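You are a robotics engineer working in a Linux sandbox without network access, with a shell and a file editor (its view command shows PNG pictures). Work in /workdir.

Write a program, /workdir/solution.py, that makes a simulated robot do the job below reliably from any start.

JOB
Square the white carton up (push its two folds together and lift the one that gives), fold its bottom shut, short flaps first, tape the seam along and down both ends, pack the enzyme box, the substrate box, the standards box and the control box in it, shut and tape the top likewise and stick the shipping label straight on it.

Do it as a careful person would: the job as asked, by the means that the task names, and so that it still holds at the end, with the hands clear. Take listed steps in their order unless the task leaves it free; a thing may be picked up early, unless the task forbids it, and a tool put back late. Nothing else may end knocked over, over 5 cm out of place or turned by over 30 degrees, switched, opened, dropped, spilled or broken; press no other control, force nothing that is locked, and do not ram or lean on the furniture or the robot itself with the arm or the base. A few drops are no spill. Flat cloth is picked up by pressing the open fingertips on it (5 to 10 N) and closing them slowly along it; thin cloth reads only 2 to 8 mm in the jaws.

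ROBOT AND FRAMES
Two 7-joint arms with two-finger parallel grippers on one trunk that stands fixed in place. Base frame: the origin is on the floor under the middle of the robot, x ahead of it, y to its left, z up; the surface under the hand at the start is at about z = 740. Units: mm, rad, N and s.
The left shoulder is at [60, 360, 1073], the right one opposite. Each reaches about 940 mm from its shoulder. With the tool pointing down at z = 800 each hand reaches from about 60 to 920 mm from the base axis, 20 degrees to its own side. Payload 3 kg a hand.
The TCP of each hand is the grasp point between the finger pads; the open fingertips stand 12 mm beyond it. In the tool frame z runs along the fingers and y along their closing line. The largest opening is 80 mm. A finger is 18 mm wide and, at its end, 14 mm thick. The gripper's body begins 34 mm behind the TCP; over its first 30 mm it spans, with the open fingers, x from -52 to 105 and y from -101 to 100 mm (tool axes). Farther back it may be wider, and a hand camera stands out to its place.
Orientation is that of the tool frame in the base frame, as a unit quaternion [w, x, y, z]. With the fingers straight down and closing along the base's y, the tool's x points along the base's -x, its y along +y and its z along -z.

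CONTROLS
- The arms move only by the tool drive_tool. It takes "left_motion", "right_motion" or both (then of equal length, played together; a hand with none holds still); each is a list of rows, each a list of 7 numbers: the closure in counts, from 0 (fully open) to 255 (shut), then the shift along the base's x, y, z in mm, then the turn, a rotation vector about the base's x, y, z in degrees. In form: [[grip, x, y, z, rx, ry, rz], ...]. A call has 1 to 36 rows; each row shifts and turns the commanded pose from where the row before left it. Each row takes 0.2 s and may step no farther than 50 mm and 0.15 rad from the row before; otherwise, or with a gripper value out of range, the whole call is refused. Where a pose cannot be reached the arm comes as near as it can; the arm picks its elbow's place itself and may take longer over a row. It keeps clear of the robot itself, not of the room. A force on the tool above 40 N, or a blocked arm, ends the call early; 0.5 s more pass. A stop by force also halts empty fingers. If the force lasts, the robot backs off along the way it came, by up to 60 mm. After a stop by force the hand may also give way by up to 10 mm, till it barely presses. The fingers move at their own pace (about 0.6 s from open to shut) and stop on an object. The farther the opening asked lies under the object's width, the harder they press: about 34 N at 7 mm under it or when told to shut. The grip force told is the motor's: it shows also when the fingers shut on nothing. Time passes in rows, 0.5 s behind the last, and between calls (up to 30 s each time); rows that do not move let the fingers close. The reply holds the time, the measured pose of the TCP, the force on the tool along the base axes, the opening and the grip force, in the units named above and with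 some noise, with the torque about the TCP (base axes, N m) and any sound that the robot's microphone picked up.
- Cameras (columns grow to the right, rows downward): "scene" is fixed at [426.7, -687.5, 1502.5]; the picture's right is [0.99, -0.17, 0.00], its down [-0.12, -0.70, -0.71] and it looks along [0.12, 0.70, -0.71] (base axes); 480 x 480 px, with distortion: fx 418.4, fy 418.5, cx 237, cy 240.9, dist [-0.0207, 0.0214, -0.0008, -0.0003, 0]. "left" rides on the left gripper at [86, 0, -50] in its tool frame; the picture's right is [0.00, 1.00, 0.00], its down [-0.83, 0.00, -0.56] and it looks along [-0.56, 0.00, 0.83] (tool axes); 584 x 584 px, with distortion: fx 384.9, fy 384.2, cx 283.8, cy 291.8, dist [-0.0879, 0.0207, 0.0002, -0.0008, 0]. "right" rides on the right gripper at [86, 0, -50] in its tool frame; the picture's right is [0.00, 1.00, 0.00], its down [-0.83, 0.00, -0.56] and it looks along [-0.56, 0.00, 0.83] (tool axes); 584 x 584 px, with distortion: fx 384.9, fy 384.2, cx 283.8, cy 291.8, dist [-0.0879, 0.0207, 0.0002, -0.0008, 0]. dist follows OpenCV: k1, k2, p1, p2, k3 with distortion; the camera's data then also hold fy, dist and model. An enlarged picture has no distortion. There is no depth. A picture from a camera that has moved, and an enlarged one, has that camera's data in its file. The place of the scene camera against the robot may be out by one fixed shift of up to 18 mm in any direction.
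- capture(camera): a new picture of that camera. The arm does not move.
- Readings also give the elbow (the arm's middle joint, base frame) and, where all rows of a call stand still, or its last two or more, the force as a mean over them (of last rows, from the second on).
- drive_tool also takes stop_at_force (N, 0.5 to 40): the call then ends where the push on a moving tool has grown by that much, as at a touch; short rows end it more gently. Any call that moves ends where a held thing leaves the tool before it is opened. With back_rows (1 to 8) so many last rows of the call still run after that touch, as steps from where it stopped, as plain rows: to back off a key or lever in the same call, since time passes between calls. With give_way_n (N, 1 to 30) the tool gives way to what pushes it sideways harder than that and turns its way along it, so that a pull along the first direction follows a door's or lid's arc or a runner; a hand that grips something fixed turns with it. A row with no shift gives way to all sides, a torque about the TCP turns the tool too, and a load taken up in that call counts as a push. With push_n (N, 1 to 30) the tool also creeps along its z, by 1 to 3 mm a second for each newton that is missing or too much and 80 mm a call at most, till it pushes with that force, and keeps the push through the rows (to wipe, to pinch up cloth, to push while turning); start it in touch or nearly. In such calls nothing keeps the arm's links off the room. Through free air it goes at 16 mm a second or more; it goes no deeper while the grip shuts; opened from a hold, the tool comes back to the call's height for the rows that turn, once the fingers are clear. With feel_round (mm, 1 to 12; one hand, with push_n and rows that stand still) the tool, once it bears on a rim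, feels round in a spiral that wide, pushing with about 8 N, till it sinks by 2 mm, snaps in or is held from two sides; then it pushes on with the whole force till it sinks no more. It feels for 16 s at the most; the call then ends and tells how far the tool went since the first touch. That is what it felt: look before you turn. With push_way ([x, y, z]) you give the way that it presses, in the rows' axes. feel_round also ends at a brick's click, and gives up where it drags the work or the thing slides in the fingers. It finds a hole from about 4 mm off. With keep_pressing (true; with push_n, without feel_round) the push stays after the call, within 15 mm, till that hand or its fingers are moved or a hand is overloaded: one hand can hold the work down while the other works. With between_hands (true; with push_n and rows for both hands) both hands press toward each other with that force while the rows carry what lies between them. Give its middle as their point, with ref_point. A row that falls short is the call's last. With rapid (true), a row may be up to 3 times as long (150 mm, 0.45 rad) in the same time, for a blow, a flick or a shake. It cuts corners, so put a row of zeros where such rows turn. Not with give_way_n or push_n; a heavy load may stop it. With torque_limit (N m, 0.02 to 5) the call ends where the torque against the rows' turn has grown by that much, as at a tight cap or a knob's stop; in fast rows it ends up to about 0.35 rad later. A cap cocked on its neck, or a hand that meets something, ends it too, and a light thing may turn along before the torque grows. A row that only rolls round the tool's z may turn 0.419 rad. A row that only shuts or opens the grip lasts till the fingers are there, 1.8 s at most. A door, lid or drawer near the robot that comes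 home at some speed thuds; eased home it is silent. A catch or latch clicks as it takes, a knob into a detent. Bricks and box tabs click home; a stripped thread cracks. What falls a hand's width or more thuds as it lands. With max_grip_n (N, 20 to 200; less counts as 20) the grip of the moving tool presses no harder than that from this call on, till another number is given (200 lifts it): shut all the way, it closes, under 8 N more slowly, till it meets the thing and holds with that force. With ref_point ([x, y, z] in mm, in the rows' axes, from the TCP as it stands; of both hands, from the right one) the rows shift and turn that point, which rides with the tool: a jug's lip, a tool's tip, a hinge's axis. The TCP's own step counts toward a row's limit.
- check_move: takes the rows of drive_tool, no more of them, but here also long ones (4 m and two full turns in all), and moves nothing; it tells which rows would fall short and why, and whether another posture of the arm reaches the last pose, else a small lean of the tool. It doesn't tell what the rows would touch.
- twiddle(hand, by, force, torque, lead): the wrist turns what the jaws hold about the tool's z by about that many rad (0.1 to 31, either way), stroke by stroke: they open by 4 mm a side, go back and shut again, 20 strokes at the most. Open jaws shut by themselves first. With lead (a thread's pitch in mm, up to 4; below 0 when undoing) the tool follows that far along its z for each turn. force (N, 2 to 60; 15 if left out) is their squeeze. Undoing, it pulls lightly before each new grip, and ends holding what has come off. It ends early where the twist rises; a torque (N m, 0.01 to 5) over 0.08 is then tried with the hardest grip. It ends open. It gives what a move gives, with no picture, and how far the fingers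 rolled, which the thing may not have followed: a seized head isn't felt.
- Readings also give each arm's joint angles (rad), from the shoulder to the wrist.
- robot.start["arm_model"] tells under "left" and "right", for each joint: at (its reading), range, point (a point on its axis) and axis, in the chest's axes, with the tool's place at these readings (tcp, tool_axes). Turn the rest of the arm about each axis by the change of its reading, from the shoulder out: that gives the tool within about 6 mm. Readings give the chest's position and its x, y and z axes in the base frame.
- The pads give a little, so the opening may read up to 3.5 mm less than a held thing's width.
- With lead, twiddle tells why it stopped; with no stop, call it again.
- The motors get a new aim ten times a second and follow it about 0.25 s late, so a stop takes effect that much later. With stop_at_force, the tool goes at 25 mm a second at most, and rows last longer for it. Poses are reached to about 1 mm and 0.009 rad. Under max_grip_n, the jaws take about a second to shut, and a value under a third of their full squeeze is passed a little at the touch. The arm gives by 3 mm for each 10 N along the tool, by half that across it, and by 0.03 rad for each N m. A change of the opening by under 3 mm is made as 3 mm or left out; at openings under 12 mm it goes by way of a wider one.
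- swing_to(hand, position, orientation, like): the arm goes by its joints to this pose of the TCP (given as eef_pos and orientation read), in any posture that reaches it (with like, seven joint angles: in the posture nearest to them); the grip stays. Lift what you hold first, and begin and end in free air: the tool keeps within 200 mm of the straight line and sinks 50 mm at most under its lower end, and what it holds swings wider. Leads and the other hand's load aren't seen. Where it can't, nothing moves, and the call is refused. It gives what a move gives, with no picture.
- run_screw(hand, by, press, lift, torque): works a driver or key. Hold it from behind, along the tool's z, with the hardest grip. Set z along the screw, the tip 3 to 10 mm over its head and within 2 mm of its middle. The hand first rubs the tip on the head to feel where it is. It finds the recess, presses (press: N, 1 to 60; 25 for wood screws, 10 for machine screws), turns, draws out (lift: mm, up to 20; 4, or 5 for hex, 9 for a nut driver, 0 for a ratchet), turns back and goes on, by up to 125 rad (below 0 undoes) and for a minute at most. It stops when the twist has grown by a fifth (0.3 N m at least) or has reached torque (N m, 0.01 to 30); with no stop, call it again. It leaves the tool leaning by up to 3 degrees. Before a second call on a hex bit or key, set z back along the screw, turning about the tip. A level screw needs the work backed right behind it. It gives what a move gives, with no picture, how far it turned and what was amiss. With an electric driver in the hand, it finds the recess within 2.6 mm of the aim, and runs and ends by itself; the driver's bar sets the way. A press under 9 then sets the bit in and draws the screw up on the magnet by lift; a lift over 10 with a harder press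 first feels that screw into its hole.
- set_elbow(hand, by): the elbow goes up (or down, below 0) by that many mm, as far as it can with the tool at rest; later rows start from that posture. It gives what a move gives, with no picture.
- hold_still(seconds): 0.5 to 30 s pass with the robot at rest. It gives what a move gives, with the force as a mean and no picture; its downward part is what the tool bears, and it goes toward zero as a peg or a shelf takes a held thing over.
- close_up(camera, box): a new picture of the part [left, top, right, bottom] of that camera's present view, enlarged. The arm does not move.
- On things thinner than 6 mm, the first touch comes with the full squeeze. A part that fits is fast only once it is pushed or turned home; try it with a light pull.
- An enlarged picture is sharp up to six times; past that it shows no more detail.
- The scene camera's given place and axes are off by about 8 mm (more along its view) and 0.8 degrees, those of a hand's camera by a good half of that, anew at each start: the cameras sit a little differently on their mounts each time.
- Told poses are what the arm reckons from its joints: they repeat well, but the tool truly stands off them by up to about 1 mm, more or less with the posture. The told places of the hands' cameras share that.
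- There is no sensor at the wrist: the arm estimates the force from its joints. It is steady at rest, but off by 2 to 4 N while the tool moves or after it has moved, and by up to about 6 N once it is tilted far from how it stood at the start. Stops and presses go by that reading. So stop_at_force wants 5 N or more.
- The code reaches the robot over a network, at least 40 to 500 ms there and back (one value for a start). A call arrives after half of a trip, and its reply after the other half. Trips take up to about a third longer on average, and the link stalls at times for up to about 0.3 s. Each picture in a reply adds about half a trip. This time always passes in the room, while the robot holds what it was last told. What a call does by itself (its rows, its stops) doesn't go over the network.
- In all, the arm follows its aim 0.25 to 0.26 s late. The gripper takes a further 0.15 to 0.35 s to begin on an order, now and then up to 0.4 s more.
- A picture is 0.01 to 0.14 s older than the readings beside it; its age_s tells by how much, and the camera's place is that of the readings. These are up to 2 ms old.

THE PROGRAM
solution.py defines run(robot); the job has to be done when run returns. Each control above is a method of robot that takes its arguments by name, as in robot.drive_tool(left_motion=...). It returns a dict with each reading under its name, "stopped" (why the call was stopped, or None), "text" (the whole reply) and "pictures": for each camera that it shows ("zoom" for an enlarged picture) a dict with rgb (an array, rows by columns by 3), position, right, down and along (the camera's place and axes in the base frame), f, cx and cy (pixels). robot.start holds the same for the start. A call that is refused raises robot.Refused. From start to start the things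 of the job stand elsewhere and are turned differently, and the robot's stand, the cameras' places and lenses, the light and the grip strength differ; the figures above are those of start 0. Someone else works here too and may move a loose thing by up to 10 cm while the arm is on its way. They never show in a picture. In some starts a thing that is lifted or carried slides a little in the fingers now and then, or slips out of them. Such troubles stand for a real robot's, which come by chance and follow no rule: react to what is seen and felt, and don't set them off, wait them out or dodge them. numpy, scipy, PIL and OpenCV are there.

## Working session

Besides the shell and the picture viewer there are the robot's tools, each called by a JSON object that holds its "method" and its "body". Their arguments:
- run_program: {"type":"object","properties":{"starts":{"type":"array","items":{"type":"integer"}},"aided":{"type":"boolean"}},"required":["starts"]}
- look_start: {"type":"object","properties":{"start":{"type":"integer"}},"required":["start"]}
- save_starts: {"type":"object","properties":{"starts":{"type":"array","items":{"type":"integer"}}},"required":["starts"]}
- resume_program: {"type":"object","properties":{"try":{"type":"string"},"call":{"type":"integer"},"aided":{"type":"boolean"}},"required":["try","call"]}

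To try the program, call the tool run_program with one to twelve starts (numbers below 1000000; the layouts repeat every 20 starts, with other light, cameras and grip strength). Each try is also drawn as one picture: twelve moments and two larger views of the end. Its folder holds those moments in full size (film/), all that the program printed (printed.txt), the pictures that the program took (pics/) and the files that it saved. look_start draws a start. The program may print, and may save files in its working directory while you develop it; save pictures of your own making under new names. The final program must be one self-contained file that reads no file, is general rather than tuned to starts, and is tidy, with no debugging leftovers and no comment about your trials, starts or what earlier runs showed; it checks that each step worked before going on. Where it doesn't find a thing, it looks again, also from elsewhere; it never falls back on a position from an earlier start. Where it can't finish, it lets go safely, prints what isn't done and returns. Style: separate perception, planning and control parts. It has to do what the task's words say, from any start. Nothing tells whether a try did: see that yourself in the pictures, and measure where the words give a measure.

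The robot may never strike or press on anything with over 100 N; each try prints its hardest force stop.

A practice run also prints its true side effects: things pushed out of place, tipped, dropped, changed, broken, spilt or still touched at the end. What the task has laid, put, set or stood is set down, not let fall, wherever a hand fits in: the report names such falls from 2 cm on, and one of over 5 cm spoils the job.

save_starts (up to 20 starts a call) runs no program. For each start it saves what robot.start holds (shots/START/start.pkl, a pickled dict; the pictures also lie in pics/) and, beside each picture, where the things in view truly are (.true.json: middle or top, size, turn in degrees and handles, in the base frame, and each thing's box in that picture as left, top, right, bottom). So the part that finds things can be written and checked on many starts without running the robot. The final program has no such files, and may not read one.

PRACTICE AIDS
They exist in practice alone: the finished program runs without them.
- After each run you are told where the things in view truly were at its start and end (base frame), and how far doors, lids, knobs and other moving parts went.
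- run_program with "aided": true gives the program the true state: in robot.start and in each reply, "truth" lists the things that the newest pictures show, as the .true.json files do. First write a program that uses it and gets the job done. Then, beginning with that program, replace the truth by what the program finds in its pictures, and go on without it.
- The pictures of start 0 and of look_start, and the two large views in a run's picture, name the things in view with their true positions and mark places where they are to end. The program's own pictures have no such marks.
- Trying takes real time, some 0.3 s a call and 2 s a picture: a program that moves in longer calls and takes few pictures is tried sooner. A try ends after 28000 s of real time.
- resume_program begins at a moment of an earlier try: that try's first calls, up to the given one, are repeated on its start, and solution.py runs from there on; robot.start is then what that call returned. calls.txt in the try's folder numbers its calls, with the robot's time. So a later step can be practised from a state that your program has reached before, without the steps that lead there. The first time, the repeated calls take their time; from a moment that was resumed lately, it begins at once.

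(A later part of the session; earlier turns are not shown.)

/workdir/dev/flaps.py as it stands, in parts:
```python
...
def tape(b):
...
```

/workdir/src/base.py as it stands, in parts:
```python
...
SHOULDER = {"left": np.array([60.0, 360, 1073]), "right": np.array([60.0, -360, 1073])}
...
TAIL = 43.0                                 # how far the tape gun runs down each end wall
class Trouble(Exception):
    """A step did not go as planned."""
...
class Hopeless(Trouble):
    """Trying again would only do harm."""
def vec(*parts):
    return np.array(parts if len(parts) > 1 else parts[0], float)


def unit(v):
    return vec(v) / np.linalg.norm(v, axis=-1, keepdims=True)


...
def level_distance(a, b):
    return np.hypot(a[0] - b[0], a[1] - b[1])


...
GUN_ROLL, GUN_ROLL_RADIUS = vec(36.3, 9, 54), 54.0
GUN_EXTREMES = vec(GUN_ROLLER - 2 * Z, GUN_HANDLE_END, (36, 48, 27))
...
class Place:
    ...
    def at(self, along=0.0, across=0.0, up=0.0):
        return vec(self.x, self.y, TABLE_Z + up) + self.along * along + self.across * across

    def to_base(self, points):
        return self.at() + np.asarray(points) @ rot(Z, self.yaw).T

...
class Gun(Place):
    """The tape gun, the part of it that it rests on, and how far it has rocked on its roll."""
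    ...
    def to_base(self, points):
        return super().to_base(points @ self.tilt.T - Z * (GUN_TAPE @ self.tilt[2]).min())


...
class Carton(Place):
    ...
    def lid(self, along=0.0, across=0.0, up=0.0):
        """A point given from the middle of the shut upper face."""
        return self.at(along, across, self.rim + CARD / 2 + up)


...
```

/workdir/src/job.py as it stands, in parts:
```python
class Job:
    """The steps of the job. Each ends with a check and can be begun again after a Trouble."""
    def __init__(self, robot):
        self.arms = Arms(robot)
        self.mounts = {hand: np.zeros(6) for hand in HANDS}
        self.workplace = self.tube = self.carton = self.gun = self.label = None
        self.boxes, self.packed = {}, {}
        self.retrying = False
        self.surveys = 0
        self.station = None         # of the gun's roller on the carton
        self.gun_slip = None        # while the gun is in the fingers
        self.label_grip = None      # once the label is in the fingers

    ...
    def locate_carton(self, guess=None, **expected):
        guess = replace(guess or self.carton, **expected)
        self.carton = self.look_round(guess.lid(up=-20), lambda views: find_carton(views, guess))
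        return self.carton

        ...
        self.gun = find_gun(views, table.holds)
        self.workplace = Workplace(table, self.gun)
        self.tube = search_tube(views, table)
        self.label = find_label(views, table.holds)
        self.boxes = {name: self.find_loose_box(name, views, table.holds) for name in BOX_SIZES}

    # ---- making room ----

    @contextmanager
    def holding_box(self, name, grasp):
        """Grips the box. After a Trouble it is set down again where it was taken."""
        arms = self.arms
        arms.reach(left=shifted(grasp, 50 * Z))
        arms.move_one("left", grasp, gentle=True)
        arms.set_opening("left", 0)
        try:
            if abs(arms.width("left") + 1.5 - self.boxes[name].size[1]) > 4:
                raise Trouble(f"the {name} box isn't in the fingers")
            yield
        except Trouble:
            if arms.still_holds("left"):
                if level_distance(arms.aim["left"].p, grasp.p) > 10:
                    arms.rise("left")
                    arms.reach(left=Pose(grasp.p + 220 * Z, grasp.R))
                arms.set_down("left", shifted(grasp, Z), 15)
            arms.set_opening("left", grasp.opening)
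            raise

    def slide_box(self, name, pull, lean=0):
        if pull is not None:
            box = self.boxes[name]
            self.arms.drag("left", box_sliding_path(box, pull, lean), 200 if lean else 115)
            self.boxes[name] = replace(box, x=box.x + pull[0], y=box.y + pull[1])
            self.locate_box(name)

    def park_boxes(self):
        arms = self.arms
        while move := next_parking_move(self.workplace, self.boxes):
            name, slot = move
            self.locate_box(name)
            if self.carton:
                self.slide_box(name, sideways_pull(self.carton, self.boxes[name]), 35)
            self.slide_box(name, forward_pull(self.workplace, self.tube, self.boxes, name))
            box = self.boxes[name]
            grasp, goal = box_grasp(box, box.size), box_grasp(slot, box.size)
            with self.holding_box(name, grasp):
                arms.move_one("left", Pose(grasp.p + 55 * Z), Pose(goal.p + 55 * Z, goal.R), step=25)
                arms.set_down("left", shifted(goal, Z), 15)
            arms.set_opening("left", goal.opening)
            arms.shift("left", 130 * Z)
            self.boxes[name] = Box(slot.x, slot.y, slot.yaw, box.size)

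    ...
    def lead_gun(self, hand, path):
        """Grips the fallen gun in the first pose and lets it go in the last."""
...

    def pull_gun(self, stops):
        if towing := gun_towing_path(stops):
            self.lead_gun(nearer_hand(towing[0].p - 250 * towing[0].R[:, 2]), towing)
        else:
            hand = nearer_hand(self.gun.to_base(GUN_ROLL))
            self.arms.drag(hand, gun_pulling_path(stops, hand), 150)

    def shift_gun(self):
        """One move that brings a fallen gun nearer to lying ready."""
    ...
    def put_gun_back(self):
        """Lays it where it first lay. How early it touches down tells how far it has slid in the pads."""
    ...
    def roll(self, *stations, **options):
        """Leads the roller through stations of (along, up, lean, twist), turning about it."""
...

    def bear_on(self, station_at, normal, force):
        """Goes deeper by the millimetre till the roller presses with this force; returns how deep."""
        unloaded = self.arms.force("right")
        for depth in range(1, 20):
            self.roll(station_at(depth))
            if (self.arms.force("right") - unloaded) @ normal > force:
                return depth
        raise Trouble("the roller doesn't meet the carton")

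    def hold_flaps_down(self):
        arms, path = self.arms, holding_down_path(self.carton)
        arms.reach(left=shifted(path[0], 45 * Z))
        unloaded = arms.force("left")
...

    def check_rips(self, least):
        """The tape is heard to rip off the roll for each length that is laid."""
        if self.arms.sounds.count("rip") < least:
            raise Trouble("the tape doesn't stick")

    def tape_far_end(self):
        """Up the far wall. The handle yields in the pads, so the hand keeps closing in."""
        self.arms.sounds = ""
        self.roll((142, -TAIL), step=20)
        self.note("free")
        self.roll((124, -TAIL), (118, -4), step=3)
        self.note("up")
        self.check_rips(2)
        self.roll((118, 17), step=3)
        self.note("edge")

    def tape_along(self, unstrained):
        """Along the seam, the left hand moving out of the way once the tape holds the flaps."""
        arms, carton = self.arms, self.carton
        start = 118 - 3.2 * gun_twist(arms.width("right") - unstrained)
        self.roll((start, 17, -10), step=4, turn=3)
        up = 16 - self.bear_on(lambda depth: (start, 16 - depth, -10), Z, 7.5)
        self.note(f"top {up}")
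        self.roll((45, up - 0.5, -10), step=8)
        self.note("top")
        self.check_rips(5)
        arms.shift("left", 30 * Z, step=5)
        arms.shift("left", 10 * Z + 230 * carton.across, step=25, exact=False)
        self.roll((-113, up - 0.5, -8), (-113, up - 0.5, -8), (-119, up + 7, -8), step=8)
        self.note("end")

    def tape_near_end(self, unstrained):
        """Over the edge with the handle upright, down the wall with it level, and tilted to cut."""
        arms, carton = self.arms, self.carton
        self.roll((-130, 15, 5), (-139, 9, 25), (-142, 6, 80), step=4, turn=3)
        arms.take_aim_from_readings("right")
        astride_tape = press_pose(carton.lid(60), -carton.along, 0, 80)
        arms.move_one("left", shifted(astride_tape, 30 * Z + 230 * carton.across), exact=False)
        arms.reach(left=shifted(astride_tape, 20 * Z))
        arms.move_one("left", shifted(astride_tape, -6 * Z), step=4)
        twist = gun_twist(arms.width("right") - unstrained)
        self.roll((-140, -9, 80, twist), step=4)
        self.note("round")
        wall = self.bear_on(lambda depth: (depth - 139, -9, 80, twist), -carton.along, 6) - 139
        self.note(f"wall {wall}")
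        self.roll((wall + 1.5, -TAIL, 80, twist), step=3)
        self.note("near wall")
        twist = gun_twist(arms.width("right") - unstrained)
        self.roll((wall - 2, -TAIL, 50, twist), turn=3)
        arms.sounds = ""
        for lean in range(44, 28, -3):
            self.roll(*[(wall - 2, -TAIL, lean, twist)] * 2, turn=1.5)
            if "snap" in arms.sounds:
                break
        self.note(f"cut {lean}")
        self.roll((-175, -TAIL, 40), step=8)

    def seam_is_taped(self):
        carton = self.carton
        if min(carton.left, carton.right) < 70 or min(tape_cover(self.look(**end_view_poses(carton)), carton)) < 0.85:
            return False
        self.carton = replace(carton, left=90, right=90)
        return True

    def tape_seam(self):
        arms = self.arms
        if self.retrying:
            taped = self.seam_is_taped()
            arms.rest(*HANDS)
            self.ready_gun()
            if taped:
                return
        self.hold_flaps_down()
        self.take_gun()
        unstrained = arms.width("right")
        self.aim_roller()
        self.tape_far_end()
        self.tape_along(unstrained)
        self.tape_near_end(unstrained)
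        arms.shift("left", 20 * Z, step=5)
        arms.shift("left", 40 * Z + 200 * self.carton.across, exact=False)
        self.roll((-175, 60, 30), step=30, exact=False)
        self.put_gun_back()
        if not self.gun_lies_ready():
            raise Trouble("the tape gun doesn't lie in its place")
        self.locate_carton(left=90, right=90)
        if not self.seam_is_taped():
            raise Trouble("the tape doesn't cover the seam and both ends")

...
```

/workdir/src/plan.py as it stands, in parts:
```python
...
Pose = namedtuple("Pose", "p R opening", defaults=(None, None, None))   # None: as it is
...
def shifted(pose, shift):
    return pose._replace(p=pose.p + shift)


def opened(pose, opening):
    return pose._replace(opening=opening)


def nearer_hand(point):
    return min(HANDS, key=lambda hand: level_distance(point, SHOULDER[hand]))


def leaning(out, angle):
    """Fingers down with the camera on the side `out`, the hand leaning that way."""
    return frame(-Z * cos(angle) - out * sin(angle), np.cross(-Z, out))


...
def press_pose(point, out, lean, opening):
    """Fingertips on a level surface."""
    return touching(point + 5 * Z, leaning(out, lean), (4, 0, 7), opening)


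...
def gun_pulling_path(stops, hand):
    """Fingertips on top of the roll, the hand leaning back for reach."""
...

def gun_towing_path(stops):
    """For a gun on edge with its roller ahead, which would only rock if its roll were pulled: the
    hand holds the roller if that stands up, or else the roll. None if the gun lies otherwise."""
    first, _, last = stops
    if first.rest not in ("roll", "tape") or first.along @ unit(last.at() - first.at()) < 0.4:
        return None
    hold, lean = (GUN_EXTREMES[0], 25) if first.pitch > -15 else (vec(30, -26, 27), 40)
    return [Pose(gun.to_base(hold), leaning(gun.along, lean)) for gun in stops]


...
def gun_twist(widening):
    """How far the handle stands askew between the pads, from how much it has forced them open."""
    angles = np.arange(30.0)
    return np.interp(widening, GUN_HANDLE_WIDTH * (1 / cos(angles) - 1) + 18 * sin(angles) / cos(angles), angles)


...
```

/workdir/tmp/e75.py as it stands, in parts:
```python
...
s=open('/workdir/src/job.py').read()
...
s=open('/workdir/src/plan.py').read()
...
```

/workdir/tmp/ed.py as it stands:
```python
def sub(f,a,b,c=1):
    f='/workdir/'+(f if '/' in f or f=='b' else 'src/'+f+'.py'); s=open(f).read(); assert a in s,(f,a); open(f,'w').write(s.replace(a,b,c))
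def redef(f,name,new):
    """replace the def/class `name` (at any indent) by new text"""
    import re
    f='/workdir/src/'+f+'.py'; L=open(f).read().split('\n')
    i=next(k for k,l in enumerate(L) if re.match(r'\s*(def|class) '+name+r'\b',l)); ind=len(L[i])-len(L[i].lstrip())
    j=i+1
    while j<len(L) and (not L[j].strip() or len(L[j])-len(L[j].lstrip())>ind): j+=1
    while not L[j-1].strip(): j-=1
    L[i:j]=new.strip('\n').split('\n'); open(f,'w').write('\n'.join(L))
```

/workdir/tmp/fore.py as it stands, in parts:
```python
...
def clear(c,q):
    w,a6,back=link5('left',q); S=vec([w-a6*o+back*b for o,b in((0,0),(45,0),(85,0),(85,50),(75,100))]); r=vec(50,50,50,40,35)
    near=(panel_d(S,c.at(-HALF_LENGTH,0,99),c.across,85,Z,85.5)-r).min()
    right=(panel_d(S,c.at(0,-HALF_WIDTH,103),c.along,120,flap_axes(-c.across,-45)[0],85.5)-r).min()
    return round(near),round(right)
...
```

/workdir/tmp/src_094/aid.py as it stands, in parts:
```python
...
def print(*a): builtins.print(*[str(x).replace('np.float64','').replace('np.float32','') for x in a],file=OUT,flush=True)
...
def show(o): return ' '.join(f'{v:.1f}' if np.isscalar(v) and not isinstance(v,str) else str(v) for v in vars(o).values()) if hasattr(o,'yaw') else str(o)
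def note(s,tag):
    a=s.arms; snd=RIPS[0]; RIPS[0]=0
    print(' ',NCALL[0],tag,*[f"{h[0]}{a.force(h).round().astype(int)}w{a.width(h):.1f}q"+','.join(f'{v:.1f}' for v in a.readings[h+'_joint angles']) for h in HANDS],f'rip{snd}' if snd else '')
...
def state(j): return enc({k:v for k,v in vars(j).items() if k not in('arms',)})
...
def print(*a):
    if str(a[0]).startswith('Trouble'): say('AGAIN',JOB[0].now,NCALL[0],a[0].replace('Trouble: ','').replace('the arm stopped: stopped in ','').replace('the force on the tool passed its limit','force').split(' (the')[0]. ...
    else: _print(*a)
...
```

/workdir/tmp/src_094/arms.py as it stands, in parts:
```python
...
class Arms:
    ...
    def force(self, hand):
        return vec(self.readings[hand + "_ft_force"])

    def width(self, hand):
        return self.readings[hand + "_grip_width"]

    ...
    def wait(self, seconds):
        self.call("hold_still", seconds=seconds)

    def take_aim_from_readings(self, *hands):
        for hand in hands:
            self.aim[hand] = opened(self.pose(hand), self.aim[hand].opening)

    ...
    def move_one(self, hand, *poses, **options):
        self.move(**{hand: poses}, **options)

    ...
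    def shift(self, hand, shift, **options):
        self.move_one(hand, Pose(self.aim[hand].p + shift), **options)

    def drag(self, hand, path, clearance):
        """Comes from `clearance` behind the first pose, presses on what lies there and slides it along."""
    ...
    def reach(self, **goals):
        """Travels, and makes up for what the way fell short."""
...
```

View /workdir/tmp/m1.jpg

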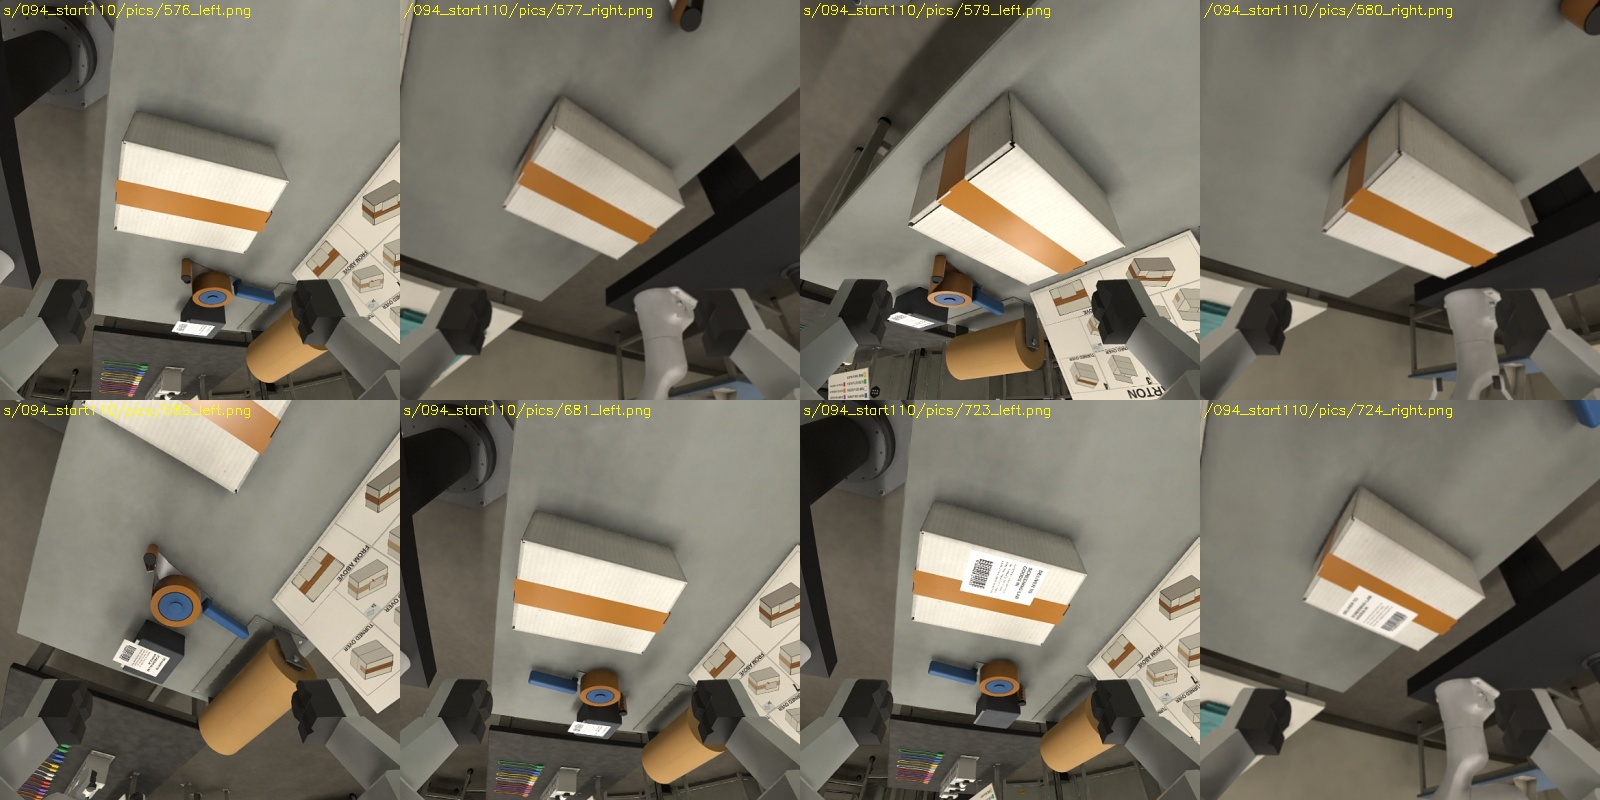

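```bash
cd /workdir; cp src/extra.py tmp/extra_mixed.py; cat > src/extra.py <<'E'

TRIES=2
_far=Job.tape_far_end
def far(s):
    r=s.arms.readings; say('grip',r['right_gripper_force'],r['right_grip_width'],NCALL[0],show(s.carton),s.gun_slip)
    pickle.dump(dict(call=NCALL[0],state=state(s),true=dict(TRUE)),open(f'far{NCALL[0]}.pkl','wb'))
    _far(s)
Job.tape_far_end=far
E
./b upto flip extra; for r in runs/093_start*; do echo $r $(grep -A1 " free " $r/log.txt | sed -e 's/l\[[^]]*\]w[0-9.]*q[-0-9.,]* //; s/q[-0-9.,]*//' | tr -d '\n' | sed 's/--//g; s/  */ /g'); done | cut -c10-
```

```text
start77 172 free r[ 3 -2 2]w21.8 173 up r[ 9 -2 1]w22.9 rip3 751 free r[ 3 -4 4]w21.8 752 up r[11 -2 0]w22.6 rip3
start78 193 free r[ 0 -3 -2]w21.9 194 up r[ 5 -2 -3]w22.6 rip2 842 free r[ 0 -2 0]w21.9 843 up r[ 4 -3 -1]w22.4 rip2
start79 208 free r[ 1 3 -5]w21.8 209 up r[ 7 2 -6]w22.8 rip3 887 free r[ 2 4 -5]w21.8 888 up r[ 7 4 -6]w22.8 rip2
start80 185 free r[ 0 -6 0]w21.9 186 up r[ 6 -6 -4]w22.4 rip2
start81 172 free r[-2 -2 -6]w21.8 173 up r[ 4 -2 -8]w23.1 rip3 805 free r[-1 -1 -7]w21.8 806 up r[ 5 -1 -7]w23.2 rip3
start82 167 free r[ 1 -3 2]w21.8 168 up r[ 5 -3 0]w22.8 rip2 862 free r[ 0 -2 3]w21.8 863 up r[ 5 -2 2]w22.8 rip2
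start83 160 free r[ 0 1 -3]w22.0 161 up r[ 8 0 -6]w22.4 rip2
start84 180 free r[-2 -2 -4]w22.0 181 up r[ 4 0 -5]w23.2 rip2 1025 free r[ 1 0 -4]w22.0 1026 up r[ 4 -1 -5]w22.8 rip2
start85 160 free r[ 2 -1 -3]w21.9 161 up r[ 6 -1 -5]w22.4 rip2 642 free r[ 1 -2 -3]w21.9 643 up r[ 7 -2 -7]w22.4 rip2
start86 195 free r[ 1 3 -5]w21.8 196 up r[ 4 3 -4]w22.9 rip2
start87 173 free r[-2 4 -4]w22.0 174 up r[ 3 6 -4]w23.2 rip2 796 free r[-2 4 -4]w22.0 797 up r[ 2 4 -4]w23.2 rip2
start88 177 free r[ 2 4 -2]w21.8 178 up r[ 4 4 -2]w22.8 rip2 750 free r[ 0 4 -1]w21.8 751 up r[ 4 5 -4]w23.2 rip2
```

{"method": "run_program", "body": {"starts": [117,120,110], "aided": true}}

```text
start 117: the program ran to its end; ended at 511 s after 225 calls; force stops 0; side effects: kit carton back bottom is still touched; kit carton front bottom is still touched; tape gun is still touched; picture: runs/095_start117/film.png
truly, at the start (base frame, mm): white carton middle [576.0, 72.0, 742.0], turned -106.0 degrees; enzyme box middle [745.0, 268.0, 758.0], turned 99.0 degrees; white carton inside top [534.0, 85.0, 828.0], turned -106.0 degrees; substrate box middle [609.0, 460.0, 759.0], turned 34.0 degrees; standards box middle [744.0, 433.0, 757.0], turned -77.0 degrees; control box middle [664.0, 315.0, 756.0], turned 9.0 degrees; shipping label middle [527.0, -496.0, 815.0], turned -91.0 degrees; white carton back bottom flap middle [438.0, -64.0, 752.0], turned to 0.0 degrees (shut 90.0, open 0.0); white carton back wall middle [528.0, -91.0, 752.0], turned to 178.0 degrees (shut 90.0, open 0.0); white carton back top flap middle [618.0, -117.0, 752.0], turned to 0.0 degrees (shut 90.0, open 0.0); white carton left bottom flap middle [500.0, 131.0, 749.0], turned to 0.0 degrees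 (shut 90.0, open 0.0); white carton front bottom flap middle [486.0, 99.0, 742.0], turned to 0.0 degrees (shut 90.0, open 0.0); white carton left wall middle [586.0, 106.0, 749.0], turned to 2.0 degrees (shut 90.0, open 0.0); white carton front top flap middle [666.0, 46.0, 742.0], turned to 0.0 degrees (shut 90.0, open 0.0); white carton left top flap middle [673.0, 81.0, 749.0], turned to 0.0 degrees (shut 90.0, open 0.0); blue tape gun middle [622.0, -318.0, 769.0], turned -3.0 degrees
truly, at the end (base frame, mm): white carton middle [534.0, 147.0, 876.0], turned -179.0 degrees; enzyme box middle [450.0, 498.0, 758.0], turned 100.0 degrees; white carton inside top [536.0, 60.0, 921.0], turned -179.0 degrees; substrate box middle [618.0, 498.0, 759.0], turned 100.0 degrees; standards box middle [702.0, 498.0, 757.0], turned -79.0 degrees; control box middle [535.0, 498.0, 756.0], turned 100.0 degrees; shipping label middle [527.0, -496.0, 815.0], turned -91.0 degrees; white carton right bottom flap middle [457.0, 58.0, 923.0], turned to 90.4 degrees (shut 90.0, open 0.0); blue tape gun middle [710.0, 65.0, 1068.0], turned 4.0 degrees; white carton right wall middle [413.0, 57.0, 876.0], turned to 89.2 degrees (shut 90.0, open 0.0); white carton back bottom flap middle [535.0, 16.0, 927.0], turned to 90.3 degrees (shut 90.0, open 0.0); white carton front bottom flap middle [535.0, 104.0, 927.0], turned to 90.3 degrees (shut 90.0, open 0.0); white carton left bottom flap middle [614.0, 62.0, 923.0], turned to 90.6 degrees (shut 90.0, open 0.0); white carton right top flap middle [414.0, 58.0, 786.0], turned to 0.0 degrees (shut 90.0, open 0.0); white carton front top flap middle [535.0, 147.0, 783.0], turned to 0.2 degrees (shut 90.0, open 0.0); white carton left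 wall middle [657.0, 63.0, 876.0], turned to 89.2 degrees (shut 90.0, open 0.0)
truly, parts that move: white carton back bottom flap turns from 90 (shut) to 0 (open) degrees: 0 at the start, -86.4 to 90.3 on the way, 90.3 at the end; white carton back wall turns from 90 (shut) to 0 (open) degrees: 178 at the start, 45 to 178 on the way, 90.8 at the end; white carton back top flap turns from 90 (shut) to 0 (open) degrees: 0 at the start, -0.3 to 1.6 on the way, 1.4 at the end; white carton left bottom flap turns from 90 (shut) to 0 (open) degrees: 0 at the start, 0 to 151.7 on the way, 90.6 at the end; white carton front bottom flap turns from 90 (shut) to 0 (open) degrees: 0 at the start, -86.3 to 90.3 on the way, 90.3 at the end; white carton left wall turns from 90 (shut) to 0 (open) degrees: 2 at the start, 2 to 135 on the way, 89.2 at the end; white carton front top flap turns from 90 (shut) to 0 (open) degrees: 0 at the start, -0.1 to 1.1 on the way, 0.2 at the end; white carton left top flap turns from 90 (shut) to 0 (open) degrees: 0 at the start, 0 to 0 on the way, -0 at the end
grip 19.1 22.0 174 537.3 61.2 0.6 187.0 53.7 52.7 89.4 91.1 0.2 [4. 2.]
AGAIN tape1 176 the tape doesn't stick.
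grip 19.9 22.0 222 537.1 61.6 0.9 187.0 54.7 53.6 89.4 91.1 -0.3 [0. 0.]
AGAIN tape1 224 the tape doesn't stick.
FAILED tape1

start 120: the program ran to its end; ended at 559 s after 244 calls; force stops 0; side effects: none; picture: runs/095_start120/film.png
truly, at the start (base frame, mm): white carton middle [517.0, 126.0, 742.0], turned -99.0 degrees; enzyme box middle [536.0, 389.0, 758.0], turned -134.0 degrees; white carton inside top [472.0, 132.0, 828.0], turned -99.0 degrees; substrate box middle [783.0, 308.0, 759.0], turned -80.0 degrees; standards box middle [631.0, 437.0, 757.0], turned -107.0 degrees; control box middle [707.0, 140.0, 756.0], turned -115.0 degrees; shipping label middle [565.0, -403.0, 815.0], turned -67.0 degrees; blue tape gun middle [679.0, -195.0, 769.0], turned 1.0 degrees; white carton back top flap middle [584.0, -56.0, 752.0], turned to 0.0 degrees (shut 90.0, open 0.0); white carton right top flap middle [575.0, -90.0, 745.0], turned to -0.0 degrees (shut 90.0, open 0.0); white carton left bottom flap middle [433.0, 174.0, 749.0], turned to 0.0 degrees (shut 90.0, open 0.0); white carton left wall middle [522.0, 160.0, 749.0], turned to 2.0 degrees (shut 90.0, open 0.0); white carton front bottom flap middle [424.0, 140.0, 742.0], turned to 0.0 degrees (shut 90.0, open 0.0); white carton back wall middle [491.0, -42.0, 752.0], turned to 178.0 degrees (shut 90.0, open 0.0); white carton right wall middle [486.0, -77.0, 745.0], turned to 2.0 degrees (shut 90.0, open 0.0); label feeder middle [589.0, -393.0, 777.0], turned -67.0 degrees
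truly, at the end (base frame, mm): white carton middle [525.0, 145.0, 876.0], turned -180.0 degrees; enzyme box middle [569.0, 598.0, 758.0], turned -80.0 degrees; white carton inside top [525.0, 59.0, 921.0], turned -180.0 degrees; substrate box middle [485.0, 597.0, 759.0], turned -80.0 degrees; standards box middle [654.0, 598.0, 757.0], turned -80.0 degrees; control box middle [401.0, 598.0, 756.0], turned -79.0 degrees; shipping label middle [565.0, -403.0, 815.0], turned -67.0 degrees; white carton right bottom flap middle [443.0, 57.0, 922.0], turned to 91.0 degrees (shut 90.0, open 0.0); white carton left bottom flap middle [601.0, 60.0, 923.0], turned to 90.9 degrees (shut 90.0, open 0.0); white carton right wall middle [400.0, 58.0, 876.0], turned to 87.7 degrees (shut 90.0, open 0.0); white carton front bottom flap middle [525.0, 102.0, 927.0], turned to 90.3 degrees (shut 90.0, open 0.0); white carton back bottom flap middle [519.0, 15.0, 927.0], turned to 90.3 degrees (shut 90.0, open 0.0); white carton left wall middle [644.0, 59.0, 876.0], turned to 87.7 degrees (shut 90.0, open 0.0); white carton back wall middle [519.0, -28.0, 876.0], turned to 92.3 degrees (shut 90.0, open 0.0); white carton right top flap middle [400.0, 59.0, 787.0], turned to 0.0 degrees (shut 90.0, open 0.0); white carton left top flap middle [644.0, 59.0, 787.0], turned to -0.0 degrees (shut 90.0, open 0.0)
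truly, parts that move: white carton back top flap turns from 90 (shut) to 0 (open) degrees: 0 at the start, -0.4 to 1.8 on the way, 0.8 at the end; white carton right top flap turns from 90 (shut) to 0 (open) degrees: -0 at the start, -0 to -0 on the way, 0 at the end; white carton left bottom flap turns from 90 (shut) to 0 (open) degrees: 0 at the start, 0 to 152.2 on the way, 90.9 at the end; white carton left wall turns from 90 (shut) to 0 (open) degrees: 2 at the start, 2 to 135 on the way, 87.7 at the end; white carton front bottom flap turns from 90 (shut) to 0 (open) degrees: 0 at the start, -86.1 to 90.3 on the way, 90.3 at the end; white carton back wall turns from 90 (shut) to 0 (open) degrees: 178 at the start, 45 to 178 on the way, 92.3 at the end; white carton right wall turns from 90 (shut) to 0 (open) degrees: 2 at the start, 2 to 135 on the way, 87.7 at the end; white carton left top flap turns from 90 (shut) to 0 (open) degrees: 0 at the start, 0 to 0 on the way, -0 at the end
grip 21.0 21.9 184 518.2 57.8 -0.6 187.0 53.1 52.7 90.6 90.5 -1.1 [0. 0.]

start 110: the program ran to its end; ended at 581 s after 216 calls; force stops 0; side effects: none; picture: runs/095_start110/film.png
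truly, at the start (base frame, mm): white carton middle [598.0, 99.0, 742.0], turned -123.0 degrees; enzyme box middle [416.0, 235.0, 758.0], turned -26.0 degrees; white carton inside top [561.0, 123.0, 828.0], turned -123.0 degrees; substrate box middle [618.0, 332.0, 759.0], turned 88.0 degrees; standards box middle [431.0, 455.0, 757.0], turned 113.0 degrees; control box middle [763.0, 226.0, 756.0], turned -139.0 degrees; white carton back wall middle [505.0, -43.0, 752.0], turned to 178.0 degrees (shut 90.0, open 0.0); white carton back bottom flap middle [427.0, 8.0, 752.0], turned to 0.0 degrees (shut 90.0, open 0.0); white carton back top flap middle [583.0, -95.0, 752.0], turned to 0.0 degrees (shut 90.0, open 0.0); white carton front bottom flap middle [520.0, 150.0, 742.0], turned to 0.0 degrees (shut 90.0, open 0.0); white carton front top flap middle [677.0, 47.0, 742.0], turned to 0.0 degrees (shut 90.0, open 0.0); blue tape gun middle [606.0, -280.0, 769.0], turned -8.0 degrees; white carton left wall middle [618.0, 128.0, 749.0], turned to 2.0 degrees (shut 90.0, open 0.0); white carton left bottom flap middle [542.0, 177.0, 749.0], turned to 0.0 degrees (shut 90.0, open 0.0); white carton left top flap middle [693.0, 79.0, 749.0], turned to 0.0 degrees (shut 90.0, open 0.0)
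truly, at the end (base frame, mm): white carton middle [520.0, 149.0, 876.0], turned -180.0 degrees; enzyme box middle [487.0, 549.0, 758.0], turned 100.0 degrees; white carton inside top [520.0, 62.0, 921.0], turned -180.0 degrees; substrate box middle [655.0, 546.0, 759.0], turned 100.0 degrees; standards box middle [403.0, 545.0, 757.0], turned 99.0 degrees; control box middle [570.0, 547.0, 756.0], turned -80.0 degrees; shipping label middle [659.0, -445.0, 815.0], turned -92.0 degrees; white carton right bottom flap middle [438.0, 60.0, 923.0], turned to 90.6 degrees (shut 90.0, open 0.0); white carton left bottom flap middle [596.0, 64.0, 923.0], turned to 90.6 degrees (shut 90.0, open 0.0); white carton right wall middle [395.0, 62.0, 876.0], turned to 87.8 degrees (shut 90.0, open 0.0); white carton front bottom flap middle [520.0, 106.0, 927.0], turned to 90.3 degrees (shut 90.0, open 0.0); white carton back bottom flap middle [514.0, 18.0, 927.0], turned to 90.3 degrees (shut 90.0, open 0.0); white carton left wall middle [639.0, 62.0, 876.0], turned to 87.8 degrees (shut 90.0, open 0.0); white carton back wall middle [514.0, -25.0, 876.0], turned to 92.2 degrees (shut 90.0, open 0.0); white carton right top flap middle [395.0, 62.0, 787.0], turned to 0.0 degrees (shut 90.0, open 0.0); white carton left top flap middle [639.0, 62.0, 787.0], turned to -0.0 degrees (shut 90.0, open 0.0)
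truly, parts that move: white carton back wall turns from 90 (shut) to 0 (open) degrees: 178 at the start, 45 to 178 on the way, 92.2 at the end; white carton back bottom flap turns from 90 (shut) to 0 (open) degrees: 0 at the start, -86 to 90.3 on the way, 90.3 at the end; white carton back top flap turns from 90 (shut) to 0 (open) degrees: 0 at the start, -0.3 to 1.4 on the way, 0.9 at the end; white carton front bottom flap turns from 90 (shut) to 0 (open) degrees: 0 at the start, -86.5 to 90.3 on the way, 90.3 at the end; white carton front top flap turns from 90 (shut) to 0 (open) degrees: 0 at the start, 0 to 1.1 on the way, 0.5 at the end; white carton left wall turns from 90 (shut) to 0 (open) degrees: 2 at the start, 2 to 135 on the way, 87.8 at the end; white carton left bottom flap turns from 90 (shut) to 0 (open) degrees: 0 at the start, 0 to 151.3 on the way, 90.6 at the end; white carton left top flap turns from 90 (shut) to 0 (open) degrees: 0 at the start, 0 to 0 on the way, -0 at the end
grip 24.0 21.9 161 517.1 62.9 -0.3 187.0 54.2 53.0 90.5 90.6 -1.8 [0. 0.]
```

```bash
cd /workdir; ./q 095_start117 165 225 | sed 's/q[-0-9.,]*//' | grep -v "carton\|gun\|touching\|held"; echo; ./q 095_start120 180 235| sed 's/q[-0-9.,]*//' | grep -v "carton\|gun"; echo; ./q 095_start110 158 205| sed 's/q[-0-9.,]*//' | grep -v "carton\|gun"; for r in runs/09[03]_start* runs/089_start*; do echo -n "${r:14} $(grep " wall -" $r/log.txt | awk '{printf "%s ",$3}')| "; done
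```

```text
  168 gripped r[-2  0  2]w23.8 
  169 raised r[ 0  1 -2]w22.0 
  170 carried r[ 1  0 -3]w22.0 
  roller_offset 172 [4 2] s0.95 91
  roller_offset 174 [-1  0] s0.94 90
  175 free r[ 0  0 -3]w22.0 
  176 up r[ 5  0 -4]w23.0 
  176  r[ 5  0 -4]w23.0 
  183 slid 0 r[ 1 -1 -2]w22.0 
  STOP 185 row 9 (right hand) [463.  57. 946.] [ 576. -332.  787.]
  185 laid r[-1  0  0]w22.0 
  218 gripped r[0 1 1]w23.8 
  219 raised r[ 1  0 -4]w22.0 
  220 carried r[ 1  0 -3]w22.0 
  roller_offset 222 [3 3] s0.95 90
  223 free r[ 2  0 -3]w22.0 
  224 up r[ 3  0 -4]w23.0 
  224  r[ 3  0 -4]w23.0 

  180 gripped r[0 0 3]w23.6 
  181 raised r[0 1 1]w21.9 
  182 carried r[0 0 1]w21.9 
  roller_offset 184 [-3  0] s0.92 90
  185 free r[0 1 1]w21.9 
  186 up r[4 2 0]w23.4 rip3
  187 edge r[0 1 1]w22.0 
  193 top 11 r[ 0  1 11]w22.0 rip1
  194 top r[ 1  1 12]w22.0 rip2
  197 end r[-1  0  2]w22.0 rip4
  204 round r[0 1 1]w22.0 
  213 wall -130 r[-6  0  0]w22.0 rip1
  214 near wall r[-5  0  1]w22.0 rip2
  heard 220 snap
  220 cut 32 r[-1  0  0]w22.2 
  227 slid 0 r[1 1 2]w22.0 
  STOP 229 row 9 (right hand) [584. 257. 995.] [ 634. -213.  786.]
  229 laid r[ 0 -2  0]w22.0 

  158 raised r[-2  3 -6]w21.9 
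  159 carried r[-2  4 -6]w21.9 
  roller_offset 161 [2 3] s0.94 90
  162 free r[-1  4 -6]w21.9 
  163 up r[ 3  4 -6]w23.0 rip2
  164 edge r[-1  4 -6]w21.9 
  171 top 10 r[-1  2  2]w21.9 rip1
  172 top r[0 5 3]w21.9 rip2
  175 end r[-1  3 -6]w21.9 rip4
  182 round r[-2  2 -6]w21.9 
  188 wall -133 r[-8  2 -4]w21.9 rip1
  189 near wall r[-7  4 -5]w22.1 rip2
  heard 192 snap
  192 cut 41 r[-2  3 -6]w22.1 
  199 slid 0 r[-2  4 -4]w21.9 
  201 laid r[0 2 4]w21.9 
58 -134 -134 | 63 -132 -131 | 65 -131 -133 | 68 -130 -134 | 69 -132 | 70 -128 | 71 -133 -133 | 72 -130 -132 | 73 -132 -130 | 74 -132 -133 | 75 -132 -133 | 76 -131 -133 | 77 -128 -131 | 78 -134 -132 | 79 -133 -131 | 80 -134 | 81 -132 -129 | 82 -131 -132 | 83 -133 | 84 -133 -131 | 85 -134 -133 | 86 -133 | 87 -134 -130 | 88 -134 -131 | 56 -134 -132 | 57 -133 -131 | 58 | 59 -133 -134 | 60 -135 -131 | 61 -131 -130 | 62 -132 -131 | 63 | 64 -132 -132 | 65 -132 -132 | 66 -133 -130 | 67 -133 -131 | 
```

```bash
cd /workdir; python3 - <<'E'
import pickle
d='runs/095_start117/'; L=pickle.load(open(d+'log.pkl','rb')); L['marks']['long1x']=L['marks']['tape1']; L['marks']['tape1']=pickle.load(open(d+'far174.pkl','rb')); pickle.dump(L,open(d+'log.pkl','wb'))
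E
cat > src/extra.py <<'E'

TRIES=1
def seam(s):
    a=s.arms; s.station=vec(155,24,0,0); a.aim['right']=opened(a.aim['right'],0)
    def n(t): say(t,(a.force('right')-f0).round(1),a.width('right'),a.sounds.count('rip')); a.sounds=''
    s.roll((142,-TAIL),step=20); a.wait(.5); f0=a.force('right')
    s.roll((130,-TAIL),step=3); n('in')
    for t in range(2,17,2): s.roll((130,-TAIL,0,-t)); n(t)
    for u in range(-37,0,6): s.roll((130,u,0,-16)); n(u)
    s.roll((130,17,0,0),step=3,turn=3); n('edge')
    raise Hopeless('end')
Job.tape_seam=seam
E
./b from 095_start117 tape1 at 173 upto flip extra
```

```text
resume 095_start117 173
```

{"method": "resume_program", "body": {"try": "095_start117", "call": 173, "aided": true}}

```text
start 117: the program ran to its end; ended at 420 s after 21 calls; force stops 0; side effects: kit carton back bottom is still touched; kit carton front bottom is still touched; tape gun is still touched; picture: runs/096_start117/film.png
truly, at the start (base frame, mm): white carton middle [576.0, 72.0, 742.0], turned -106.0 degrees; enzyme box middle [745.0, 268.0, 758.0], turned 99.0 degrees; white carton inside top [534.0, 85.0, 828.0], turned -106.0 degrees; substrate box middle [609.0, 460.0, 759.0], turned 34.0 degrees; standards box middle [744.0, 433.0, 757.0], turned -77.0 degrees; control box middle [664.0, 315.0, 756.0], turned 9.0 degrees; shipping label middle [527.0, -496.0, 815.0], turned -91.0 degrees; white carton back bottom flap middle [438.0, -64.0, 752.0], turned to 0.0 degrees (shut 90.0, open 0.0); white carton back wall middle [528.0, -91.0, 752.0], turned to 178.0 degrees (shut 90.0, open 0.0); white carton back top flap middle [618.0, -117.0, 752.0], turned to 0.0 degrees (shut 90.0, open 0.0); white carton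 left bottom flap middle [500.0, 131.0, 749.0], turned to 0.0 degrees (shut 90.0, open 0.0); white carton front bottom flap middle [486.0, 99.0, 742.0], turned to 0.0 degrees (shut 90.0, open 0.0); white carton left wall middle [586.0, 106.0, 749.0], turned to 2.0 degrees (shut 90.0, open 0.0); white carton front top flap middle [666.0, 46.0, 742.0], turned to 0.0 degrees (shut 90.0, open 0.0); white carton left top flap middle [673.0, 81.0, 749.0], turned to 0.0 degrees (shut 90.0, open 0.0); blue tape gun middle [622.0, -318.0, 769.0], turned -3.0 degrees
truly, at the end (base frame, mm): white carton middle [535.0, 146.0, 876.0], turned -179.0 degrees; enzyme box middle [450.0, 498.0, 758.0], turned 100.0 degrees; white carton inside top [536.0, 59.0, 921.0], turned -179.0 degrees; substrate box middle [618.0, 498.0, 759.0], turned 100.0 degrees; standards box middle [702.0, 498.0, 757.0], turned -79.0 degrees; control box middle [535.0, 498.0, 756.0], turned 100.0 degrees; shipping label middle [527.0, -496.0, 815.0], turned -91.0 degrees; white carton right bottom flap middle [457.0, 58.0, 923.0], turned to 90.6 degrees (shut 90.0, open 0.0); blue tape gun middle [717.0, 64.0, 1078.0], turned -99.0 degrees; white carton right wall middle [414.0, 57.0, 876.0], turned to 89.5 degrees (shut 90.0, open 0.0); white carton back bottom flap middle [536.0, 16.0, 927.0], turned to 90.3 degrees (shut 90.0, open 0.0); white carton front bottom flap middle [535.0, 103.0, 927.0], turned to 90.3 degrees (shut 90.0, open 0.0); white carton back wall middle [537.0, -27.0, 876.0], turned to 90.5 degrees (shut 90.0, open 0.0); white carton left bottom flap middle [614.0, 61.0, 923.0], turned to 90.6 degrees (shut 90.0, open 0.0); white carton right top flap middle [414.0, 57.0, 786.0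], turned to 0.0 degrees (shut 90.0, open 0.0); white carton back top flap middle [537.0, -26.0, 783.0], turned to 1.6 degrees (shut 90.0, open 0.0)
truly, parts that move: white carton back bottom flap turns from 90 (shut) to 0 (open) degrees: 0 at the start, -86.4 to 90.3 on the way, 90.3 at the end; white carton back wall turns from 90 (shut) to 0 (open) degrees: 178 at the start, 45 to 178 on the way, 90.5 at the end; white carton back top flap turns from 90 (shut) to 0 (open) degrees: 0 at the start, -0.3 to 1.6 on the way, 1.6 at the end; white carton left bottom flap turns from 90 (shut) to 0 (open) degrees: 0 at the start, 0 to 151.7 on the way, 90.6 at the end; white carton front bottom flap turns from 90 (shut) to 0 (open) degrees: 0 at the start, -86.3 to 90.3 on the way, 90.3 at the end; white carton left wall turns from 90 (shut) to 0 (open) degrees: 2 at the start, 2 to 135 on the way, 89.5 at the end; white carton front top flap turns from 90 (shut) to 0 (open) degrees: 0 at the start, -0.1 to 1.1 on the way, -0.1 at the end; white carton left top flap turns from 90 (shut) to 0 (open) degrees: 0 at the start, 0 to 0 on the way, -0 at the end
in [2.5 0.  0.9] 22.0 0
2 [ 3.5 -0.7  0.5] 22.3 0
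4 [ 3.  -0.1  0.4] 23.0 1
6 [ 3.8 -0.7  0.7] 23.8 0
8 [ 3.2 -0.4  0.1] 24.5 0
10 [ 3.4 -0.6  0.6] 25.2 0
12 [ 2.8 -0.4 -0.1] 25.9 0
14 [ 2.4 -1.4 -0.1] 26.6 0
16 [ 3.4 -0.2 -0.7] 27.7 0
-37 [ 1.8 -1.1 -0.2] 27.7 0
-31 [ 3.1 -0.3 -1.3] 27.7 1
-25 [ 3.5 -0.1 -1.4] 27.7 0
-19 [ 2.4 -0.3 -1.5] 27.7 0
-13 [ 2.5 -1.4 -0.5] 27.7 1
-7 [ 1.8 -1.2 -0.4] 27.7 0
-1 [ 3.5 -1.3 -0.6] 27.7 0
edge [-1.5 -0.5 -0.8] 22.0 0
AGAIN tape1 193 end.
FAILED tape1
```

```bash
cd /workdir; python3 - <<'E'
import sys; sys.path.insert(0,'tmp')
from ed import *
redef('job','tape_far_end','''
    def tape_far_end(self):
        """Up the far wall, length by length. The handle yields in the pads, the more the weaker
        they grip, so the hand turns on till each length is heard to rip off the roll."""
        arms = self.arms
        self.roll((142, -TAIL), step=20)
        self.note("free")
        twist = 0
        for up in (-TAIL, -26, -8):
            arms.sounds = ""
            self.roll((124, up, 0, -twist), step=3)
            while "rip" not in arms.sounds and up not in self.stuck:
                if twist > 24:
                    self.roll((124, up), (150, up), step=8, turn=4)
                    raise Trouble("the tape doesn't stick")
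                twist += 4
                self.roll((124, up, 0, -twist))
            self.note(f"up {up} {twist}")
            self.stuck.add(up)
            twist += 1.5
        self.roll((120, -4), (118, 17), step=3, turn=4)
        self.note("edge")
''')
redef('job','check_rips','@@'); sub('job','@@\n\n','')
sub('job','''        self.roll((start, 17, -10), step=4, turn=3)
''','''        arms.sounds = ""
        self.roll((start, 17, -10), step=4, turn=3)
''')
sub('job','''        self.check_rips(5)
''','''        if "rip" not in arms.sounds and not self.retrying:
            raise Trouble("the tape doesn't stick")
''')
redef('job','bear_on','''
    def bear_on(self, station_at, normal, force):
        """Goes deeper by the millimetre till the roller presses with this force, or as hard as the
        pads can hold the handle straight; returns how deep."""
        arms = self.arms
        unloaded, width = arms.force("right"), arms.width("right")
        for depth in range(1, 20):
            self.roll(station_at(depth))
            if (arms.force("right") - unloaded) @ normal > force or arms.width("right") > width + 0.4:
                return depth
        raise Trouble("the roller doesn't meet the carton")
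''')
sub('job','''        self.gun_slip = None        # while''','''        self.stuck = set()          # heights on the far wall at which this strip sticks
        self.gun_slip = None        # while''')
sub('job','''            if taped:
                return
        self.hold_flaps_down()''','''            if taped:
                return
        else:
            self.stuck.clear()
        self.hold_flaps_down()''')
redef('job','tape_near_end','''
    @contextmanager
    def steadying_carton(self):
        """The left fingers bear on the lid, astride the tape."""
        arms, carton = self.arms, self.carton
        astride = press_pose(carton.lid(60), -carton.along, 0, 80)
        try:
            arms.move_one("left", shifted(astride, 30 * Z + 230 * carton.across), exact=False)
            arms.reach(left=shifted(astride, 20 * Z))
            arms.move_one("left", shifted(astride, -6 * Z), step=4)
            yield
        finally:
            arms.shift("left", 20 * Z, step=5)
            arms.shift("left", 40 * Z + 200 * carton.across, exact=False)

    def tape_near_end(self, unstrained):
        """Down the wall with the handle level, and tilted to cut."""
        arms, carton = self.arms, self.carton
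        twist = gun_twist(arms.width("right") - unstrained)
        self.roll((-140, -9, 80, twist), step=4)
        self.note("round")
        wall = self.bear_on(lambda depth: (depth - 139, -9, 80, twist), -carton.along, 6) - 139
        self.note(f"wall {wall}")
        twist = gun_twist(arms.width("right") - unstrained)
        self.roll((wall + 1.5, -TAIL, 80, twist), step=3)
        self.note("near wall")
        twist = gun_twist(arms.width("right") - unstrained)
        self.roll((wall - 2, -TAIL, 50, twist), turn=3)
        arms.sounds = ""
        for lean in range(44, 28, -3):
            self.roll(*[(wall - 2, -TAIL, lean, twist)] * 2, turn=1.5)
            if "snap" in arms.sounds:
                break
        self.note(f"cut {lean}")
        self.roll((-175, -TAIL, 40), step=8)
''')
sub('job','''        self.note("end")
''','''        self.note("end")
        self.roll((-130, 15, 5), (-139, 9, 25), (-142, 6, 80), step=4, turn=3)
        arms.take_aim_from_readings("right")
''')
sub('job','"""Along the seam, the left hand moving out of the way once the tape holds the flaps."""','"""Along the seam and over the near edge. The left hand makes way once the tape holds the flaps."""')
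sub('job','''        self.tape_near_end(unstrained)
        arms.shift("left", 20 * Z, step=5)
        arms.shift("left", 40 * Z + 200 * self.carton.across, exact=False)
''','''        with self.steadying_carton():
            self.tape_near_end(unstrained)
''')
redef('job','pull_gun','''
    def pull_gun(self, stops):
        if towing := gun_towing(stops):
            self.lead_gun(*towing)
        else:
            hand = nearer_hand(self.gun.to_base(GUN_ROLL))
            self.arms.drag(hand, gun_pulling_path(stops, hand), 150)
''')
redef('plan','gun_towing_path','''
def gun_towing(stops):
    """A hand and its path for a gun on edge with its roller ahead, which would only rock if its
    roll were pulled: the hand holds the roller if that stands up, or else the roll. None if the
    gun lies otherwise, or too far off for that."""
    first, _, last = stops
    if first.rest not in ("roll", "tape") or first.along @ unit(last.at() - first.at()) < 0.4:
        return None
    hold, lean = (GUN_EXTREMES[0], 25) if first.pitch > -15 else (vec(30, -26, 27), 40)
    path = [Pose(gun.to_base(hold), leaning(gun.along, lean)) for gun in stops]
    wrist = path[0].p - 250 * path[0].R[:, 2]
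    hand = nearer_hand(wrist)
    return (hand, path) if level_distance(wrist, SHOULDER[hand]) < 750 else None
''')
E
cat > src/extra.py <<'E'

TRIES=1
def seam(s):
    a=s.arms; s.station=vec(155,24,0,0); a.aim['right']=opened(a.aim['right'],0); u=a.width('right')
    s.tape_far_end()
    s.roll((150,200),(150,24),step=20); a.sounds=''
    s.roll((142,-TAIL),step=20); s.roll((124,-TAIL,0,-10),(124,-8,0,-20),(120,-4),(118,17),step=3,turn=3); say('again',a.sounds)
    s.tape_along(u)
    with s.steadying_carton(): s.tape_near_end(u)
    s.roll((-175, 60, 30), step=30, exact=False); s.put_gun_back(); s.locate_carton(left=90,right=90); say(s.seam_is_taped())
Job.tape_seam=seam
E
./b from 095_start117 tape1 at 173 upto flip extra; for r in runs/09[03]_start* runs/089_start*; do echo -n "${r:14} $(grep " cut " $r/log.txt | awk '{printf "%s ",$3}') s$(grep -c snap $r/log.txt)| "; done; python3 - <<'E'
exec(open('/workdir/tmp/S.py').read())
for g in [Gun(867,105,-180,'tape'),Gun(849,105,-167,'tape'),Gun(777,101,169,'tape'),Gun(907,134,173,'tape'),Gun(926,113,157,'tape'),Gun(825,75,-179,'tape'),Gun(846,58,167,'tape'),Gun(784,64,150,'tape'),Gun(860,65,162,'roll'),Gun(733,150,-99,'roll'),Gun(815,201,-89,'roll')]:
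    first=g; hold, lean = (GUN_EXTREMES[0], 25) if first.pitch > -15 else (vec(30, -26, 27), 40); w=g.to_base(hold)-250*leaning(g.along,lean)[:,2]; print(g.x,g.rest,round(level_distance(w,SHOULDER[nearer_hand(w)])))
E
```

```text
resume 095_start117 173
58 38 38  s2| 63 38 38  s2| 65 38 38  s2| 68 38 38  s2| 69 41  s1| 70 41  s1| 71 38 38  s2| 72 35 38  s2| 73 38 38  s2| 74 41 38  s2| 75 38 35  s2| 76 41 41  s2| 77 41 41  s3| 78 41 41  s2| 79 41 41  s3| 80 41  s1| 81 35 38  s2| 82 41 41  s2| 83 38  s1| 84 38 35  s3| 85 38 41  s2| 86 38  s1| 87 41 38  s2| 88 41 41  s2| 56 38 41  s2| 57 38 41  s2| 58  s0| 59 41 38  s2| 60 38 41  s2| 61 41 41  s2| 62 41 41  s2| 63  s0| 64 38 38  s2| 65 38 35  s2| 66 38 41  s2| 67 38 38  s2| 867 tape 669
849 tape 683
777 tape 572
907 tape 684
926 tape 699
825 tape 648
846 tape 650
784 tape 580
860 roll 636
733 roll 726
815 roll 857
```

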